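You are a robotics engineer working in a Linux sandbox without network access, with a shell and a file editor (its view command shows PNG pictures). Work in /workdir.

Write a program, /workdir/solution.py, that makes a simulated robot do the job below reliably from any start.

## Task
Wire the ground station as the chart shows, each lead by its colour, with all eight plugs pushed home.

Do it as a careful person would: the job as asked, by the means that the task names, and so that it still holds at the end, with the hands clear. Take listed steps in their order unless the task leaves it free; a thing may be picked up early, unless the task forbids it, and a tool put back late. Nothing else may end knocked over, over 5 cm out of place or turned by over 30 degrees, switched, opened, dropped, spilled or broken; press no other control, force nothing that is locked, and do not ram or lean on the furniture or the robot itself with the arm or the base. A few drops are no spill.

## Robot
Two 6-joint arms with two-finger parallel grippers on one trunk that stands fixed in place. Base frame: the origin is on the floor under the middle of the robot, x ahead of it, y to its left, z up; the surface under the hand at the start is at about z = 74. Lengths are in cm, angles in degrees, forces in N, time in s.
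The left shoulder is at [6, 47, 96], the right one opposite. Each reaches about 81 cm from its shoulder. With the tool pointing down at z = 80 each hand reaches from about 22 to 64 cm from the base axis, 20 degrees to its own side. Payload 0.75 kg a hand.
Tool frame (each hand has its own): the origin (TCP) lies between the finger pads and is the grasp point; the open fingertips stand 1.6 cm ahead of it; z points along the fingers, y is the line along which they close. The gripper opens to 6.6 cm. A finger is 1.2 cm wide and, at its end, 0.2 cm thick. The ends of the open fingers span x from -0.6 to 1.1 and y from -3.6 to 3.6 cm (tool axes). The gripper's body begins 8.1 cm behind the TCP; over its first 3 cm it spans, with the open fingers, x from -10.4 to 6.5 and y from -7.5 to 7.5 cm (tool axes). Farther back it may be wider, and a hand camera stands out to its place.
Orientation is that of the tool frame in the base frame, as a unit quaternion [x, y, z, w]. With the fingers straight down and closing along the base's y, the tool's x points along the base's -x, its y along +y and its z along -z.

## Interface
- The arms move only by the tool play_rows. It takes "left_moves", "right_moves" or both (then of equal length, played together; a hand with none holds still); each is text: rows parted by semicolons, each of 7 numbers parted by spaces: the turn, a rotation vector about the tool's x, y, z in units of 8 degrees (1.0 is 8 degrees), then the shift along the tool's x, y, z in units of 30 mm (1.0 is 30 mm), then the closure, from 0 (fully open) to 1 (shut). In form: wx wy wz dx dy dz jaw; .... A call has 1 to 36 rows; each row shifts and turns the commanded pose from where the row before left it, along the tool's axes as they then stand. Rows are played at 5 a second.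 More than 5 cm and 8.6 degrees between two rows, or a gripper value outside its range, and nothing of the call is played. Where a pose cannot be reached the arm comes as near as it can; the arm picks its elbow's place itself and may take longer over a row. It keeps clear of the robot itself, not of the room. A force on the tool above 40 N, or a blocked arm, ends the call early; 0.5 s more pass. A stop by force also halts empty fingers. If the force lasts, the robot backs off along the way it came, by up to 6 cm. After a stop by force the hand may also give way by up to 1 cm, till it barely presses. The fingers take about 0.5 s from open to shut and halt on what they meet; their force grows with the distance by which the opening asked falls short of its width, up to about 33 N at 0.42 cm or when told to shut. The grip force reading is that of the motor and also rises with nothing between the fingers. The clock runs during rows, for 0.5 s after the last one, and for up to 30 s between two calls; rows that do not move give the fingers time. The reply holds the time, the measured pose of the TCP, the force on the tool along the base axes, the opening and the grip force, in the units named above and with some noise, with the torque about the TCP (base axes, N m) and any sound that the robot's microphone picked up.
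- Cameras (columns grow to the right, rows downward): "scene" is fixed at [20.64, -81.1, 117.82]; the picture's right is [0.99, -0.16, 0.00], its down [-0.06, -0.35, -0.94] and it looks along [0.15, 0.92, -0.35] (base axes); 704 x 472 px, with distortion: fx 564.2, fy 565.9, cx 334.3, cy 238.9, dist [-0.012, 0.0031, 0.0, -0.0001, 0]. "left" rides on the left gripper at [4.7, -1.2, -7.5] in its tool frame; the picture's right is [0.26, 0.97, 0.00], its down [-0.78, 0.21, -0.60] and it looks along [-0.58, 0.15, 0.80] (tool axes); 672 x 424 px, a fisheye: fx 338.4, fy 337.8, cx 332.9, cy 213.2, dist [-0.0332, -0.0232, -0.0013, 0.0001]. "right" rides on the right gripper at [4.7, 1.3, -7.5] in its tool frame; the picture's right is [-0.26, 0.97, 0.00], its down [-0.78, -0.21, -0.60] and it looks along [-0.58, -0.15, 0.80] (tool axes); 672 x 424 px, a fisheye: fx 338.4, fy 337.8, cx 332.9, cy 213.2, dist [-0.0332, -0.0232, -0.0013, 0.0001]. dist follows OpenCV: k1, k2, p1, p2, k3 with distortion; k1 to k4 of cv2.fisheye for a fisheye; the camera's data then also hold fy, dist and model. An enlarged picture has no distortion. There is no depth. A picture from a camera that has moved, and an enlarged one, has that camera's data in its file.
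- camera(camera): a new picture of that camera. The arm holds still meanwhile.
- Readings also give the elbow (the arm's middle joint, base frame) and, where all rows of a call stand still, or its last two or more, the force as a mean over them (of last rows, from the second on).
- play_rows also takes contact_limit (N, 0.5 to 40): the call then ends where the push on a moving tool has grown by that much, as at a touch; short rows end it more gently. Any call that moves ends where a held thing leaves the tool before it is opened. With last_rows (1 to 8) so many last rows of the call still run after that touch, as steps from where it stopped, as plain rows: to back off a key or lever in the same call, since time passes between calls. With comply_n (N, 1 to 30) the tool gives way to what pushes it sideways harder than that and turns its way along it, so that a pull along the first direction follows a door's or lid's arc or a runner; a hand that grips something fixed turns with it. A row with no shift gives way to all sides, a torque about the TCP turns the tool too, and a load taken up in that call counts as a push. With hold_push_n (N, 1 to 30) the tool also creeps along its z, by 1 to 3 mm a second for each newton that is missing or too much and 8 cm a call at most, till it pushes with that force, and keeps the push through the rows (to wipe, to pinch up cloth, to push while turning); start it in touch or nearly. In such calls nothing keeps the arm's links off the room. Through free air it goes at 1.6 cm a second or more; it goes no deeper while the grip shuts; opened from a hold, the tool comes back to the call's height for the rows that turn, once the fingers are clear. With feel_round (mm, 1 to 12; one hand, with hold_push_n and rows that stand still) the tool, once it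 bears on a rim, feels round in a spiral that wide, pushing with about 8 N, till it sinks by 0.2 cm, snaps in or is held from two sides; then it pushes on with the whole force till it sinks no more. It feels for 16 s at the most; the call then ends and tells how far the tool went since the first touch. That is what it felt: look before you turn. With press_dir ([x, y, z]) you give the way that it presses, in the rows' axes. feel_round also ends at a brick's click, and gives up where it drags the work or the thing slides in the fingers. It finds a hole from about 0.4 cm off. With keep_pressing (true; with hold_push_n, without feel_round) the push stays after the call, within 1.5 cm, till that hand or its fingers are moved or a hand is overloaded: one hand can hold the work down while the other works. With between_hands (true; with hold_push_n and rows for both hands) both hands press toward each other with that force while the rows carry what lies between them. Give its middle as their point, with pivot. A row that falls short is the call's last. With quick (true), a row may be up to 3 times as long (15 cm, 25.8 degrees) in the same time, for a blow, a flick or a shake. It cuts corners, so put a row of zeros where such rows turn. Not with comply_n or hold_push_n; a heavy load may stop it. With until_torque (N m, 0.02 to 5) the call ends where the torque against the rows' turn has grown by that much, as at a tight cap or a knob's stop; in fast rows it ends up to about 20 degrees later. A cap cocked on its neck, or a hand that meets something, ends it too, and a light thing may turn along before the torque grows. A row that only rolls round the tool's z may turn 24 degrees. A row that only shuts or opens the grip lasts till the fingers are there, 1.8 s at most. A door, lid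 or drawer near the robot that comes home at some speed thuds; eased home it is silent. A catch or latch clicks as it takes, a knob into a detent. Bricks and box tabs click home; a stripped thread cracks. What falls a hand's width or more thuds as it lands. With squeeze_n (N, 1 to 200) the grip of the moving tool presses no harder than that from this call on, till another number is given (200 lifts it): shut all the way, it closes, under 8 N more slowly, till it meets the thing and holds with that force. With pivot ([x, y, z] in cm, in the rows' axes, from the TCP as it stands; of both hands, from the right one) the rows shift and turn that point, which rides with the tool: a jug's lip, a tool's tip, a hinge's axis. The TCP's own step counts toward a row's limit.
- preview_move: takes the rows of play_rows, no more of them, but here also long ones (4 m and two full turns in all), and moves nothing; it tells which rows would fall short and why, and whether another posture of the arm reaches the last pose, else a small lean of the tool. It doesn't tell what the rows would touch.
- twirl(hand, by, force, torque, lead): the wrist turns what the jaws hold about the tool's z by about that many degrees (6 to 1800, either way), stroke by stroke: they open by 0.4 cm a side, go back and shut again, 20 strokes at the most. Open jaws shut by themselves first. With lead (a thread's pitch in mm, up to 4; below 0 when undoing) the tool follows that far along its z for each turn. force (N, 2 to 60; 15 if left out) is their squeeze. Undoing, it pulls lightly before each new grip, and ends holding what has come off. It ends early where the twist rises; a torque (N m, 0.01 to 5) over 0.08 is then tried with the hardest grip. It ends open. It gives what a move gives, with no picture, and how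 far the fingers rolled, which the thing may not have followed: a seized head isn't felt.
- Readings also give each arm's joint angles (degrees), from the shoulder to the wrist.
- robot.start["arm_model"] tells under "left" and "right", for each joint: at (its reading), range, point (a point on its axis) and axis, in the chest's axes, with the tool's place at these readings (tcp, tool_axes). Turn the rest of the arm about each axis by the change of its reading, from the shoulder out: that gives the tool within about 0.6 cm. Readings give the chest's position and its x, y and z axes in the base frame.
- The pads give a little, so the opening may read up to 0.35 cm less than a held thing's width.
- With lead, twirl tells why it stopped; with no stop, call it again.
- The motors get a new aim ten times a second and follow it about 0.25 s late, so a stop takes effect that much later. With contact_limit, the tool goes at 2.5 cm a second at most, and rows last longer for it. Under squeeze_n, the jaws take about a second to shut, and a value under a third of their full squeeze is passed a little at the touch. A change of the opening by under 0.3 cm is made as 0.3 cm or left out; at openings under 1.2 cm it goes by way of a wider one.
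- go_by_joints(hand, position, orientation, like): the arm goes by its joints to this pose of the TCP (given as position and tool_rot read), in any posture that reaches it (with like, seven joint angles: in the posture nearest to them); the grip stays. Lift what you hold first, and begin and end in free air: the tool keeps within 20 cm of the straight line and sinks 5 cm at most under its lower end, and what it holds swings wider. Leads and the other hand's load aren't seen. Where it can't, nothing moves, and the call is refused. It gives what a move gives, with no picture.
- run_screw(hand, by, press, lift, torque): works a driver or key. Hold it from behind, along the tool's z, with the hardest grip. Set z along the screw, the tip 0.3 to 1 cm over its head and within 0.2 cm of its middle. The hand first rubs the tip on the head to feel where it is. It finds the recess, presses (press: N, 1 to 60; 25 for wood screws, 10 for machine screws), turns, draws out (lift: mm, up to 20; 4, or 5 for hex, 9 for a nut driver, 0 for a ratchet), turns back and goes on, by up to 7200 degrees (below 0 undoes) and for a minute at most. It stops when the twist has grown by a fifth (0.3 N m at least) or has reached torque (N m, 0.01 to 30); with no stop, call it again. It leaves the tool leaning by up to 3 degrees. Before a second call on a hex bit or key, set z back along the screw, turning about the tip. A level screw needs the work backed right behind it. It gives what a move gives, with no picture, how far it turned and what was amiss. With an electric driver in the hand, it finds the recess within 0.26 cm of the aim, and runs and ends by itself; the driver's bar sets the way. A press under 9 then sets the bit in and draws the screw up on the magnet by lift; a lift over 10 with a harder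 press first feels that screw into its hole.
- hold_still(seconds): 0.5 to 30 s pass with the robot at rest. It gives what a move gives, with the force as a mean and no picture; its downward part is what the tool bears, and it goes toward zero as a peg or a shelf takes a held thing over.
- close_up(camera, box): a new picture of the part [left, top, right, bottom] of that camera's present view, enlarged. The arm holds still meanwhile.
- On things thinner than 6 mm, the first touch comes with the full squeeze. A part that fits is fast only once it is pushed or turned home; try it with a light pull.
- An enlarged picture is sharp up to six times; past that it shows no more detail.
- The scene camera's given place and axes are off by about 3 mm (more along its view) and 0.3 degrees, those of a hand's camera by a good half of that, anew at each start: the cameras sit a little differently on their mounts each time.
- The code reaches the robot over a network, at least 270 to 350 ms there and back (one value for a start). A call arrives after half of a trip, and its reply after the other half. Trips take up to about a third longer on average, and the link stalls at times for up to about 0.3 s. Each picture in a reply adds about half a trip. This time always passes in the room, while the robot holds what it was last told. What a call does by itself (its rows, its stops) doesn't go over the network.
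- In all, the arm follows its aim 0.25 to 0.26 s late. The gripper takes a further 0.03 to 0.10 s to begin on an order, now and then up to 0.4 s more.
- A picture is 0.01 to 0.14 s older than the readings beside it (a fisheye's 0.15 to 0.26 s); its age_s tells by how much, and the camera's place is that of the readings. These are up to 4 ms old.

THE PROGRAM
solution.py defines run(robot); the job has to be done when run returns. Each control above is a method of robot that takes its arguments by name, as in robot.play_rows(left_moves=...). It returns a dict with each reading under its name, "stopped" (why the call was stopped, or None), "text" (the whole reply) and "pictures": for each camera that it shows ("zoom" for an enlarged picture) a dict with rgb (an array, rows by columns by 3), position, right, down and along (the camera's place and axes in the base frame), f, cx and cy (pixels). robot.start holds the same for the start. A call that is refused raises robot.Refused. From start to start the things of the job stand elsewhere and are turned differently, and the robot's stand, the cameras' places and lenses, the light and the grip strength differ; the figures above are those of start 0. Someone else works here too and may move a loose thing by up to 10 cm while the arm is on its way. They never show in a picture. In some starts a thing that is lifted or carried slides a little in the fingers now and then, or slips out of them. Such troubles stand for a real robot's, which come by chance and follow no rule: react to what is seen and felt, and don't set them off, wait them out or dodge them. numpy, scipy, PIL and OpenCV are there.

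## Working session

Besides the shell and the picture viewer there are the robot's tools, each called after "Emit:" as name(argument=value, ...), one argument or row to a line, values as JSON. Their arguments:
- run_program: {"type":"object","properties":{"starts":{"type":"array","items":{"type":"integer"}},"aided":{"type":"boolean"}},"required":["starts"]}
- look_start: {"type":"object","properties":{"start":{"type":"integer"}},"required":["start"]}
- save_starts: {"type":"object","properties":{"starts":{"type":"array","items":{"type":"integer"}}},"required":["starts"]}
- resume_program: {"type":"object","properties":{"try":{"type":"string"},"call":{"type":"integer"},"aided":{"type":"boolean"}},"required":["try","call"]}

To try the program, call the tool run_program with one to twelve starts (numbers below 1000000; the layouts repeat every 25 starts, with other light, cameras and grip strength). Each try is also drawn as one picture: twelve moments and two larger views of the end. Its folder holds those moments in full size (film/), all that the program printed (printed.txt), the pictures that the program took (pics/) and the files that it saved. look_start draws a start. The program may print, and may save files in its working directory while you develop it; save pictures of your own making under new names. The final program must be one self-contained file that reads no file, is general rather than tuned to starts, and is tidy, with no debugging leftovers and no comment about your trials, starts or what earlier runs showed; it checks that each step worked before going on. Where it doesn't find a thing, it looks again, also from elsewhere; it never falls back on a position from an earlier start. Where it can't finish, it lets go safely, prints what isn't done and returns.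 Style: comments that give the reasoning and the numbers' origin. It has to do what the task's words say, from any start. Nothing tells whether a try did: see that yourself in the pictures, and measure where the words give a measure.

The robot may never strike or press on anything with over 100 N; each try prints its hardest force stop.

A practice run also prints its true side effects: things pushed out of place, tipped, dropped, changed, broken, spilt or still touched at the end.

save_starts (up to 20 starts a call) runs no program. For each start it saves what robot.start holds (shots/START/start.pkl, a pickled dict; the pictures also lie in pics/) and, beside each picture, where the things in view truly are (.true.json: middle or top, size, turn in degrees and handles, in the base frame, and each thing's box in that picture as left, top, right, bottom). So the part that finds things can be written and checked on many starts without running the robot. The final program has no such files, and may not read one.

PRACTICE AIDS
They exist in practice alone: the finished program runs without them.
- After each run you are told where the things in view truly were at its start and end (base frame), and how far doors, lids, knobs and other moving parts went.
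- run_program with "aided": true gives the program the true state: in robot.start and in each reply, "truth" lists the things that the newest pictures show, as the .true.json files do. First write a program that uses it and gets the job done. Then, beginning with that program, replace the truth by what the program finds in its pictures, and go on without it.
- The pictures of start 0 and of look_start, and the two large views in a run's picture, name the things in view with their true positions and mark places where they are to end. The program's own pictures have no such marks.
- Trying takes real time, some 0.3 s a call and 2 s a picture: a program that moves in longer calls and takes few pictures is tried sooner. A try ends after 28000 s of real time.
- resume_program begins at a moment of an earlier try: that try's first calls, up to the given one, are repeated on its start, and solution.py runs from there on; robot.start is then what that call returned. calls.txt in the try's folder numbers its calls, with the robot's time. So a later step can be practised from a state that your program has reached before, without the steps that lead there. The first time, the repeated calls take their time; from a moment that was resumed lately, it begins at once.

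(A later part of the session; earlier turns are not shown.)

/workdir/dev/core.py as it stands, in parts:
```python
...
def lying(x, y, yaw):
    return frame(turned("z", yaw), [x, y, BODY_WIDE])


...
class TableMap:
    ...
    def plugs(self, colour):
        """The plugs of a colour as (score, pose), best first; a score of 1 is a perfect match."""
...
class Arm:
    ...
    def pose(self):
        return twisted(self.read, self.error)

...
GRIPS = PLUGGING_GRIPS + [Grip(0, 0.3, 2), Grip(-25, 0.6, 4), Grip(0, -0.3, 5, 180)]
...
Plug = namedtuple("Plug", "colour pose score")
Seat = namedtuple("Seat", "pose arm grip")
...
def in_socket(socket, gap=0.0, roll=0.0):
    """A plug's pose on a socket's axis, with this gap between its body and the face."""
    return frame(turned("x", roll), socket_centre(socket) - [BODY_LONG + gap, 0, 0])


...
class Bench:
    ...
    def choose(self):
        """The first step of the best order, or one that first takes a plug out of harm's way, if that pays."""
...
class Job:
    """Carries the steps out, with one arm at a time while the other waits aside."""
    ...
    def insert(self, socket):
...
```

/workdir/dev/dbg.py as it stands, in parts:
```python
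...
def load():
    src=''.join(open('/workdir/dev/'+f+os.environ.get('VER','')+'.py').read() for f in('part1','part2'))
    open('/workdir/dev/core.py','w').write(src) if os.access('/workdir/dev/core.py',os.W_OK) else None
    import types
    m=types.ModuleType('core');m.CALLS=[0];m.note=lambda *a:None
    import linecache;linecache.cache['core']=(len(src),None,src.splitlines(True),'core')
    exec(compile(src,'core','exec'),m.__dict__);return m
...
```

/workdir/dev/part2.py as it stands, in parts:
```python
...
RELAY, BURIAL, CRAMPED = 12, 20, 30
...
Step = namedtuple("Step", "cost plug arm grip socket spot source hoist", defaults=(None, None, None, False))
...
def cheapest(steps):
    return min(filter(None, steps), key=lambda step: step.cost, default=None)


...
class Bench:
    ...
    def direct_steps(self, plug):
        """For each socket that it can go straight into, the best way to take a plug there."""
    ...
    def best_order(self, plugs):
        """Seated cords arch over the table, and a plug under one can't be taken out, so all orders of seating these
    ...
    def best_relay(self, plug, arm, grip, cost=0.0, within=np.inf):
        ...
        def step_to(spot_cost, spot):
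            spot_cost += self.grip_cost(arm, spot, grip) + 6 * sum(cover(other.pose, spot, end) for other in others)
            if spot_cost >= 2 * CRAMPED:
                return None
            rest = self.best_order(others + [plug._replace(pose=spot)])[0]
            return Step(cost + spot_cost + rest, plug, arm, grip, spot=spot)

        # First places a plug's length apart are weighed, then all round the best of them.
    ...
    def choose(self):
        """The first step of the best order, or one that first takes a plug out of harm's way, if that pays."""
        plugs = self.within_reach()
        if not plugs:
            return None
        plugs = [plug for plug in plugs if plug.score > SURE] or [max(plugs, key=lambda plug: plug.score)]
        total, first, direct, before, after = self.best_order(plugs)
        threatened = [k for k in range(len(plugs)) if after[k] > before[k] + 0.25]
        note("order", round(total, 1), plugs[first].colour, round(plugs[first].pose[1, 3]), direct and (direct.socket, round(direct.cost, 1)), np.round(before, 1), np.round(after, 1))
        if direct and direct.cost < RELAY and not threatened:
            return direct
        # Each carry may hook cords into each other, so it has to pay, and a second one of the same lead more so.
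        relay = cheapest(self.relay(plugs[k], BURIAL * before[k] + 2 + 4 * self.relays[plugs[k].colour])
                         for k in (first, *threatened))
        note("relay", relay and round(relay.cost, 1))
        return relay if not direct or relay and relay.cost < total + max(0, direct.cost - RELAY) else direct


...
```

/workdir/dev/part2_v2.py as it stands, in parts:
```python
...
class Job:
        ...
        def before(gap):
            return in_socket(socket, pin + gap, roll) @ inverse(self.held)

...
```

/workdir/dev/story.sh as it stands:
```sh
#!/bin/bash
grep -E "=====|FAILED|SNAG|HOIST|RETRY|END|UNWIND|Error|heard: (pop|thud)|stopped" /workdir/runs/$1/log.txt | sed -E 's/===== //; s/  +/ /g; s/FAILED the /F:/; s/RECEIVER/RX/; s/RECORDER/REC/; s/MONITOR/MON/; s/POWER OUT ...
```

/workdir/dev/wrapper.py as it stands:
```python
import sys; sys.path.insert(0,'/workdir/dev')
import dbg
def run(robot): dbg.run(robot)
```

```bash
cd /workdir; ls runs | grep -E "^038|^039"; bash dev/story.sh 038_start1032; grep -E "order|relay|loose|=====" runs/038_start1032/log.txt | tail -60 | cut -c1-200
```

```text
038_start1032
038_start1041
038_start1042
038_start1045
038_start1046
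038_start1057
038_start1066
038_start1071
038_start1091
038_start1096
038_start1116
038_start1121
039_start1016
039_start1041
039_start116
039_start16
039_start216
039_start41
[5] black [-9.1 20.3] L25 P A;[40] black [-12.6 14.1] L25 [-9. 27.];[54] red [-10. 9.3] R35 P B;[87] red [-7.5 3.7] R25 RX DC IN;[118] yellow [ -7.6 -10.7] R25 RX AV OUT;[120] F:moved;[120] yellow [-7.7 -9.5] R25 [-13. -4.5];[127] HOIST [-12. 8. 41.];[136] white [-12.5 -21.8] R15 REC AV OUT;[169] white [-15.6 -15. ] R15 MON AV IN;[199] red RX DC IN R25 [-13. 12.];[209] pop;[218] yellow [-12.8 -4.2] R25 REC AV IN;[252] yellow [-7.4 6.7] R35 RX AV OUT;[282] red [-10.5 11. ] R25 RX DC IN;[284] F:moved;[287] red [-8.2 10.6] R35 RX DC IN;[299] F:socket is not where it should be;[307] red [-11.5 8.5] R15 RX DC IN;[338] black [-8. 27.2] L25 [-13. 27.];[353] black [-11.2 28.3] L25 [-7. 27.];[367] black [-6.8 26.9] L25 [-11. 27.];[381] black [-9.5 27.5] L25 [-15. 27.];[395] black [-14.1 28.3] R35 MON DC IN;[408] F:socket is not where it should be;[414] UNWIND;[417] black [-14.1 28.5] L15 [-9. 27.];[432] black [-8.7 27.3] L25 [-13. 27.];[446] black [-11.5 27.7] L25 [-7. 27.];[460] black [-7. 26.5] L25 [-11. 27.];[474] black [-10. 27.2] L25 [-15. 27.];[488] black [-14.1 27.5] R35 MON DC IN;[515] RETRY;[537] UNWIND;[565] END 8;
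[287] order 16.7 red 11 ('RECEIVER DC IN', np.float64(3.8)) [0. 0.] [0. 0.]
[287] ===== red [-8.2 10.6] right 35 RECEIVER DC IN
[289] loose red(-8,11,45:1.04) black(-8,27,30:0.69)
[307] loose red(-11,9,48:0.95) black(-8,27,30:0.69)
[307] order 20.6 red 9 ('RECEIVER DC IN', np.float64(7.7)) [0. 0.] [0. 0.]
[307] ===== red [-11.5   8.5] right 15 RECEIVER DC IN
[309] loose red(-12,9,36:1.01) black(-8,27,30:0.69)
[338] order 12.3 black 27 None [0.] [0]
[338] relay 21.3
[338] ===== black [-8.  27.2] left 25 [-13.  27.]
[341] loose black(-8,27,30:1.16)
[353] loose black(-11,28,45:0.86)
[353] order 12.3 black 28 None [0.] [0]
[353] relay 22.5
[353] ===== black [-11.2  28.3] left 25 [-7. 27.]
[355] loose black(-11,28,45:1.17)
[367] loose black(-7,27,9:0.87)
[367] order 14.2 black 27 None [0.1] [0]
[367] relay 29.8
[367] ===== black [-6.8 26.9] left 25 [-11.  27.]
[369] loose black(-7,27,9:1.16)
[381] loose black(-10,27,27:0.91)
[381] order 12.3 black 27 None [0.] [0]
[381] relay 35.3
[381] ===== black [-9.5 27.5] left 25 [-15.  27.]
[383] loose black(-10,27,27:1.17)
[395] loose black(-14,28,54:0.89)
[395] order 10.7 black 28 ('MONITOR DC IN', np.float64(10.4)) [0.] [0]
[395] ===== black [-14.1  28.3] right 35 MONITOR DC IN
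[398] loose black(-14,28,54:1.10)
[417] loose black(-14,29,78:0.86)
[417] order 12.3 black 29 None [0.] [0]
[417] relay 35.6
[417] ===== black [-14.1  28.5] left 15 [-9. 27.]
[420] loose black(-14,28,75:1.13)
[432] loose black(-9,27,36:0.80)
[432] order 12.3 black 27 None [0.] [0]
[432] relay 40.3
[432] ===== black [-8.7 27.3] left 25 [-13.  27.]
[434] loose black(-9,27,30:1.13)
[446] loose black(-12,28,48:0.83)
[446] order 12.3 black 28 None [0.] [0]
[446] relay 42.5
[446] ===== black [-11.5  27.7] left 25 [-7. 27.]
[448] loose black(-12,28,45:1.10)
[460] loose black(-7,27,12:0.85)
[460] order 17.9 black 27 None [0.3] [0]
[460] relay 53.4
[460] ===== black [-7.  26.5] left 25 [-11.  27.]
[462] loose black(-7,26,12:1.13)
[474] loose black(-10,27,33:0.87)
[474] order 12.3 black 27 None [0.] [0]
[474] relay 55.2
[474] ===== black [-10.   27.2] left 25 [-15.  27.]
[476] loose black(-10,27,30:1.10)
[488] loose black(-14,27,54:0.77)
[488] order 12.3 black 27 ('MONITOR DC IN', np.float64(12.0)) [0.] [0]
[488] relay 54.6
[488] ===== black [-14.1  27.5] right 35 MONITOR DC IN
[491] loose black(-14,27,66:0.93)
```

```bash
cd /workdir; cat /tmp/p13.txt
```

```text
0 r9L>17 r2R>10 y-5R>5 [y-12R>-7,-4] w-16R>-9 w-23R>-22 y-4R>-17 b23L>22 [b31L>-17,4] b4R>-3 3.8
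1 [b15L>-13,21] r7L>17 r1L>10 y-11R>5 w-20R>-9 y-4R>-17 w-26R>-22 b21L>-3 b22L>22 11.0
2 [b17L>-17,4] r9L>17 r3L>10 w-19R>-22 y-9R>-17 w-12R>-9 y-2R>5 b23L>22 b4R>-3 13.3
3 b20L>22 [b14L>-7,27] r9L>17 r2R>10 y-11R>5 w-16R>-9 y-4R>-17 w-23R>-22 b27L>-3(12) 8.7
4 [b20L>-15,6] r9L>17 r2L>10 y-11R>5 w-18R>-9 y-4R>-17 w-24R>-22 b26L>22 b6R!0.2>-3 21.1
5 w-13R>-9 w-19R>-22 y1R>-17 [y9R>-13,-4] b14L>-3(12) r11L>17 r4L>10 y-4R>5 b21L>22 5.8
6 w-16R>-9 w-23R>-22 y1R>-17 y8L>5 b15L>-3(11) r13L>10 r21L>17 b21L!0.1>22 0.9
7 [b15L>-21,21] r10R>17(4) r5R>10 y-10R>5 [y-4R>-7,-2] w-15R>-9 w-21R>-22 y-2R>-17 b21R>-3 b21L>22 22.4
8 [w-18R>-13,-20] y-1R>-17 b20L>-3(6) r10L>17 r3R>10 y-8R>5 b26L>22 w-20R>-9 w-25R>-22 20.3
9 b16L>22 r13L>17 [b9R>-7,-2] r5R>10 y-5R>5 b-2R>-3 y-12R>-17 w-20R>-9 w-26R>-22 4.8
10 [b18L>-17,4] r10L>17 r3L>10 y-10R>5 w-16R>-9 y-3R>-17 w-23R>-22 b25L>22 b4R>-3 17.6
11 [b17L>-11,21] r12L>17 r6L>10 y-1R>5 w-20R>-22 y-8R>-17 b21L>-3(10) b24L>22 NONE 11.7
12 r7L>10 y-10R>5 w-19R>-9 y-3R>-17 w-26R>-22 b19L>-3(10) r14L!0.1>17 b26L>22 0.9
13 [b19L>-17,6] r11L>17 r4R>10 y-9R>5 w-18R>-9 y-2R>-17 w-24R>-22 b25L>22 b6R!0.1>-3 21.8
14 [b16L>-17,4] r10L>17 r5R>10(6) y-8R>5 w-15R>-9 y-2R>-17 w-22R>-22 b23L>22 b4R>-3 48.8
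15 r10L>17 b21L>22 r3R>10(4) y-6R>5 [b27L>-17,4] w-20R>-22 y-13R>-17 b4R>-3 w-27R>-9 2.0
16 [b16L>-17,4] r9L>17 r2L>10 y-11R>5 w-17R>-9 y-4R>-17 w-24R>-22 b22L>22 b4R>-3 23.6
17 [b18L>-17,4] r12L>17 r5L>10 y-9R>5 w-19R>-9 y-2R>-17 w-26R>-22 b26L>22 b4R>-3 16.5
18 b16L>22 [b9R>-17,4] r9R>17(4) r3R>10(4) w-20R>-22 y-9R>5 w-12R>-9 y-2R!0.1>-17 b4R>-3 19.2
19 [b18L>-17,6] r12L>17 r5R>10 y-11R>5 w-17R>-9 w-23R>-22 y-4R>-17 b24L>22 b6R!0.1>-3 24.6
20 [r1R>-15,9] y-12R>5 w-17R>-9 y-5R>-17 w-23R>-22 b14L>-3(9) r9L!0.6>17 r8L>10 b21L>22 24.2
21 r7L>10 [y-7R>-13,-4] w-14R>-9 w-21R>-22 y-0R>5 y-4R>-17 b18L>-3(7) r13L!0.2>17 b25L>22 11.5
22 [r9R>-11,15] w-17R>-9 w-23R>-22 r2R>10 y1R>-17 y5R>5 b18R>-3 r15L>17 b24L>22 17.4
23 r14L>17 r7L>10 y-10R>5 w-17R>-9 y-3R>-17 w-24R>-22 b21L>22 [b29L>-17,4] b4R>-3 1.1
24 [b15L>-15,9] r3L>17 y-12R>5 w-17R>-9 y-5R!0.2>-17 w-23R>-22 b9R>-3 r9L>10 b22L>22 43.1
```

```bash
cd /workdir; python - <<'E'
p='dev/part2.py';s=open(p).read()
old="""            rest = self.best_order(others + [plug._replace(pose=spot)])[0]
            return Step(cost + spot_cost + rest, plug, arm, grip, spot=spot)
"""
new="""            moved = plug._replace(pose=spot)
            # A place from which the plug can't go on into a socket is only half the way; that mustn't go on for ever.
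            spot_cost += RELAY * (0.5 + self.relays[plug.colour]) * (not self.direct_steps(moved))
            return Step(cost + spot_cost + self.best_order(others + [moved])[0], plug, arm, grip, spot=spot)
"""
assert old in s;s=s.replace(old,new)
old="""        relay = cheapest(self.relay(plugs[k], BURIAL * before[k] + 2 + 4 * self.relays[plugs[k].colour])
                         for k in (first, *threatened))
"""
new="""        # Either end of a lead that is in harm's way may be the one that has to go first.
        relay = cheapest(self.relay(plug, BURIAL * before[k] + 2 + 4 * self.relays[plug.colour])
                         for k, plug in enumerate(plugs) if k == first or plug.colour in threatened)
"""
assert old in s;s=s.replace(old,new)
old="""        threatened = [k for k in range(len(plugs)) if after[k] > before[k] + 0.25]
"""
new="""        threatened = {plug.colour for plug, now, then in zip(plugs, before, after) if then > now + 0.25}
"""
assert old in s;s=s.replace(old,new)
open(p,'w').write(s)
E
(python dev/t_plan.py $(seq 0 12) > /tmp/p14a.txt & python dev/t_plan.py $(seq 13 24) > /tmp/p14b.txt; wait); cat /tmp/p14a.txt /tmp/p14b.txt > /tmp/p14.txt; diff <(sed -E 's/ [0-9.]+$//' /tmp/p13.txt) <(sed -E 's/ [0-9.]+$//' /tmp/p14.txt); awk '{printf "%s:%s ", $1, $NF}' /tmp/p14.txt
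```

```text
8c8
< 7 [b15L>-21,21] r10R>17(4) r5R>10 y-10R>5 [y-4R>-7,-2] w-15R>-9 w-21R>-22 y-2R>-17 b21R>-3 b21L>22
---
> 7 [b15L>-19,21] r10R>17(4) r5R>10 y-10R>5 [y-4R>-7,-2] w-15R>-9 w-21R>-22 y-2R>-17 b21R>-3 b21L>22
12c12
< 11 [b17L>-11,21] r12L>17 r6L>10 y-1R>5 w-20R>-22 y-8R>-17 b21L>-3(10) b24L>22 NONE
---
> 11 [b17L>-9,21] r12L>17 r6L>10 y-1R>5 w-20R>-22 y-8R>-17 b21L>-3(10) b24L>22 NONE
17,18c17,18
< 16 [b16L>-17,4] r9L>17 r2L>10 y-11R>5 w-17R>-9 y-4R>-17 w-24R>-22 b22L>22 b4R>-3
< 17 [b18L>-17,4] r12L>17 r5L>10 y-9R>5 w-19R>-9 y-2R>-17 w-26R>-22 b26L>22 b4R>-3
---
> 16 [b22L>-7,27] b16L>22 r9L>17 r2L>10 y-11R>5 w-17R>-9 y-4R>-17 w-24R>-22 [b27L>-17,4] b4R>-3
> 17 [b18L>-15,6] r12L>17 r5L>10 y-9R>5 w-19R>-9 y-2R>-17 w-26R>-22 b26L>22 b6R!0.2>-3
0:5.5 1:15.1 2:17.6 3:8.9 4:26.0 5:6.9 6:0.8 7:25.4 8:22.1 9:4.7 10:17.9 11:15.5 12:0.7 13:28.1 14:57.3 15:1.7 16:21.5 17:16.9 18:17.0 19:27.0 20:23.0 21:10.0 22:20.9 23:0.9 24:44.6 
```

```bash
cd /workdir; cat > dev/t_end.py <<'E'
import sys;sys.path.insert(0,'/workdir/dev')
import dbg,pickle,numpy as np
m=dbg.load();m.note=lambda *a:None;m.SHOW=lambda *a:None
class R:Refused=Exception
for n in (7,18,9,6,0,1):
    r=R();r.start=pickle.load(open(f'/workdir/shots/{n}/start.pkl','rb'));job=m.Job(r);b=job.bench
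    for s in m.SOCKETS:
        if s!='MONITOR DC IN':b.seated[s]=m.Seat(m.in_socket(s),job.arms[0],m.GRIPS[0])
    b.relays['black']=1
    b.loose=[m.Plug('black',m.lying(-8,27.2,30),1)];out=[]
    for _ in range(8):
        s=b.choose()
        if s is None:out.append('NONE');break
        if s.socket:out.append(f'{s.arm.side}>{s.socket}({s.cost:.0f})');break
        out.append(f'[{s.arm.side} {s.spot[0,3]:.0f},{s.spot[1,3]:.0f} c{s.cost:.0f}]');b.relays['black']+=1
        p=b.loose[0].pose[:2,3];q=s.spot[:2,3];q=q+0.25*(p-q)
        b.loose=[m.Plug('black',m.lying(*q,30),1)]
    print(n,' '.join(out))
E
python dev/t_end.py; VER=_v13 python dev/t_end.py
```

```text
7 [left -11,16 c31] right>MONITOR DC IN(0)
18 [left -11,15 c30] right>MONITOR DC IN(0)
9 right>MONITOR DC IN(13)
6 left>MONITOR DC IN(6)
0 left>MONITOR DC IN(12)
1 left>MONITOR DC IN(1)
7 [left -13,28 c22] [left -7,28 c26] [left -13,28 c30] [left -7,28 c34] [left -13,28 c38] [left -7,28 c42] [left -13,28 c46] [left -7,28 c50]
18 [left -13,28 c22] [left -7,28 c26] [left -13,28 c30] [left -7,28 c34] [left -13,28 c38] [left -7,28 c42] [left -13,28 c46] [left -7,28 c50]
9 right>MONITOR DC IN(13)
6 left>MONITOR DC IN(6)
0 left>MONITOR DC IN(12)
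1 left>MONITOR DC IN(1)
```

```bash
cd /workdir; (timeout 550 python dev/mock.py 1 0 3 > /tmp/m1.txt 2>&1 & timeout 550 python dev/mock.py 3 0.07 25 > /tmp/m2.txt 2>&1; wait); tail -5 /tmp/m1.txt /tmp/m2.txt | cut -c1-250
```

```text
tail: option used in invalid context -- 5
```

```bash
cd /workdir; for f in /tmp/m1.txt /tmp/m2.txt; do tail -n 6 $f | cut -c1-300; echo; done; cp dev/part1.py dev/part1_v14.py; cp dev/part2.py dev/part2_v14.py; cp dev/wrapper.py solution.py
```

```text
[199] ===== black [-15.   6.] right 15 MONITOR DC IN
[225] ===== black [-6.94 21.55] left 15 POWER OUT A
[276] END 8

[239] ===== yellow [-6.29 -3.68] right 25 RECORDER AV IN
[270] ===== black [-11.  27.] left 25 MONITOR DC IN
[307] ===== yellow RECEIVER AV OUT right 25 RECEIVER AV OUT
[349] ===== black [-10.7   20.41] left 25 MONITOR DC IN
[376] ===== white [-13.51 -23.01] right 15 RECORDER AV OUT
[426] END 8
```

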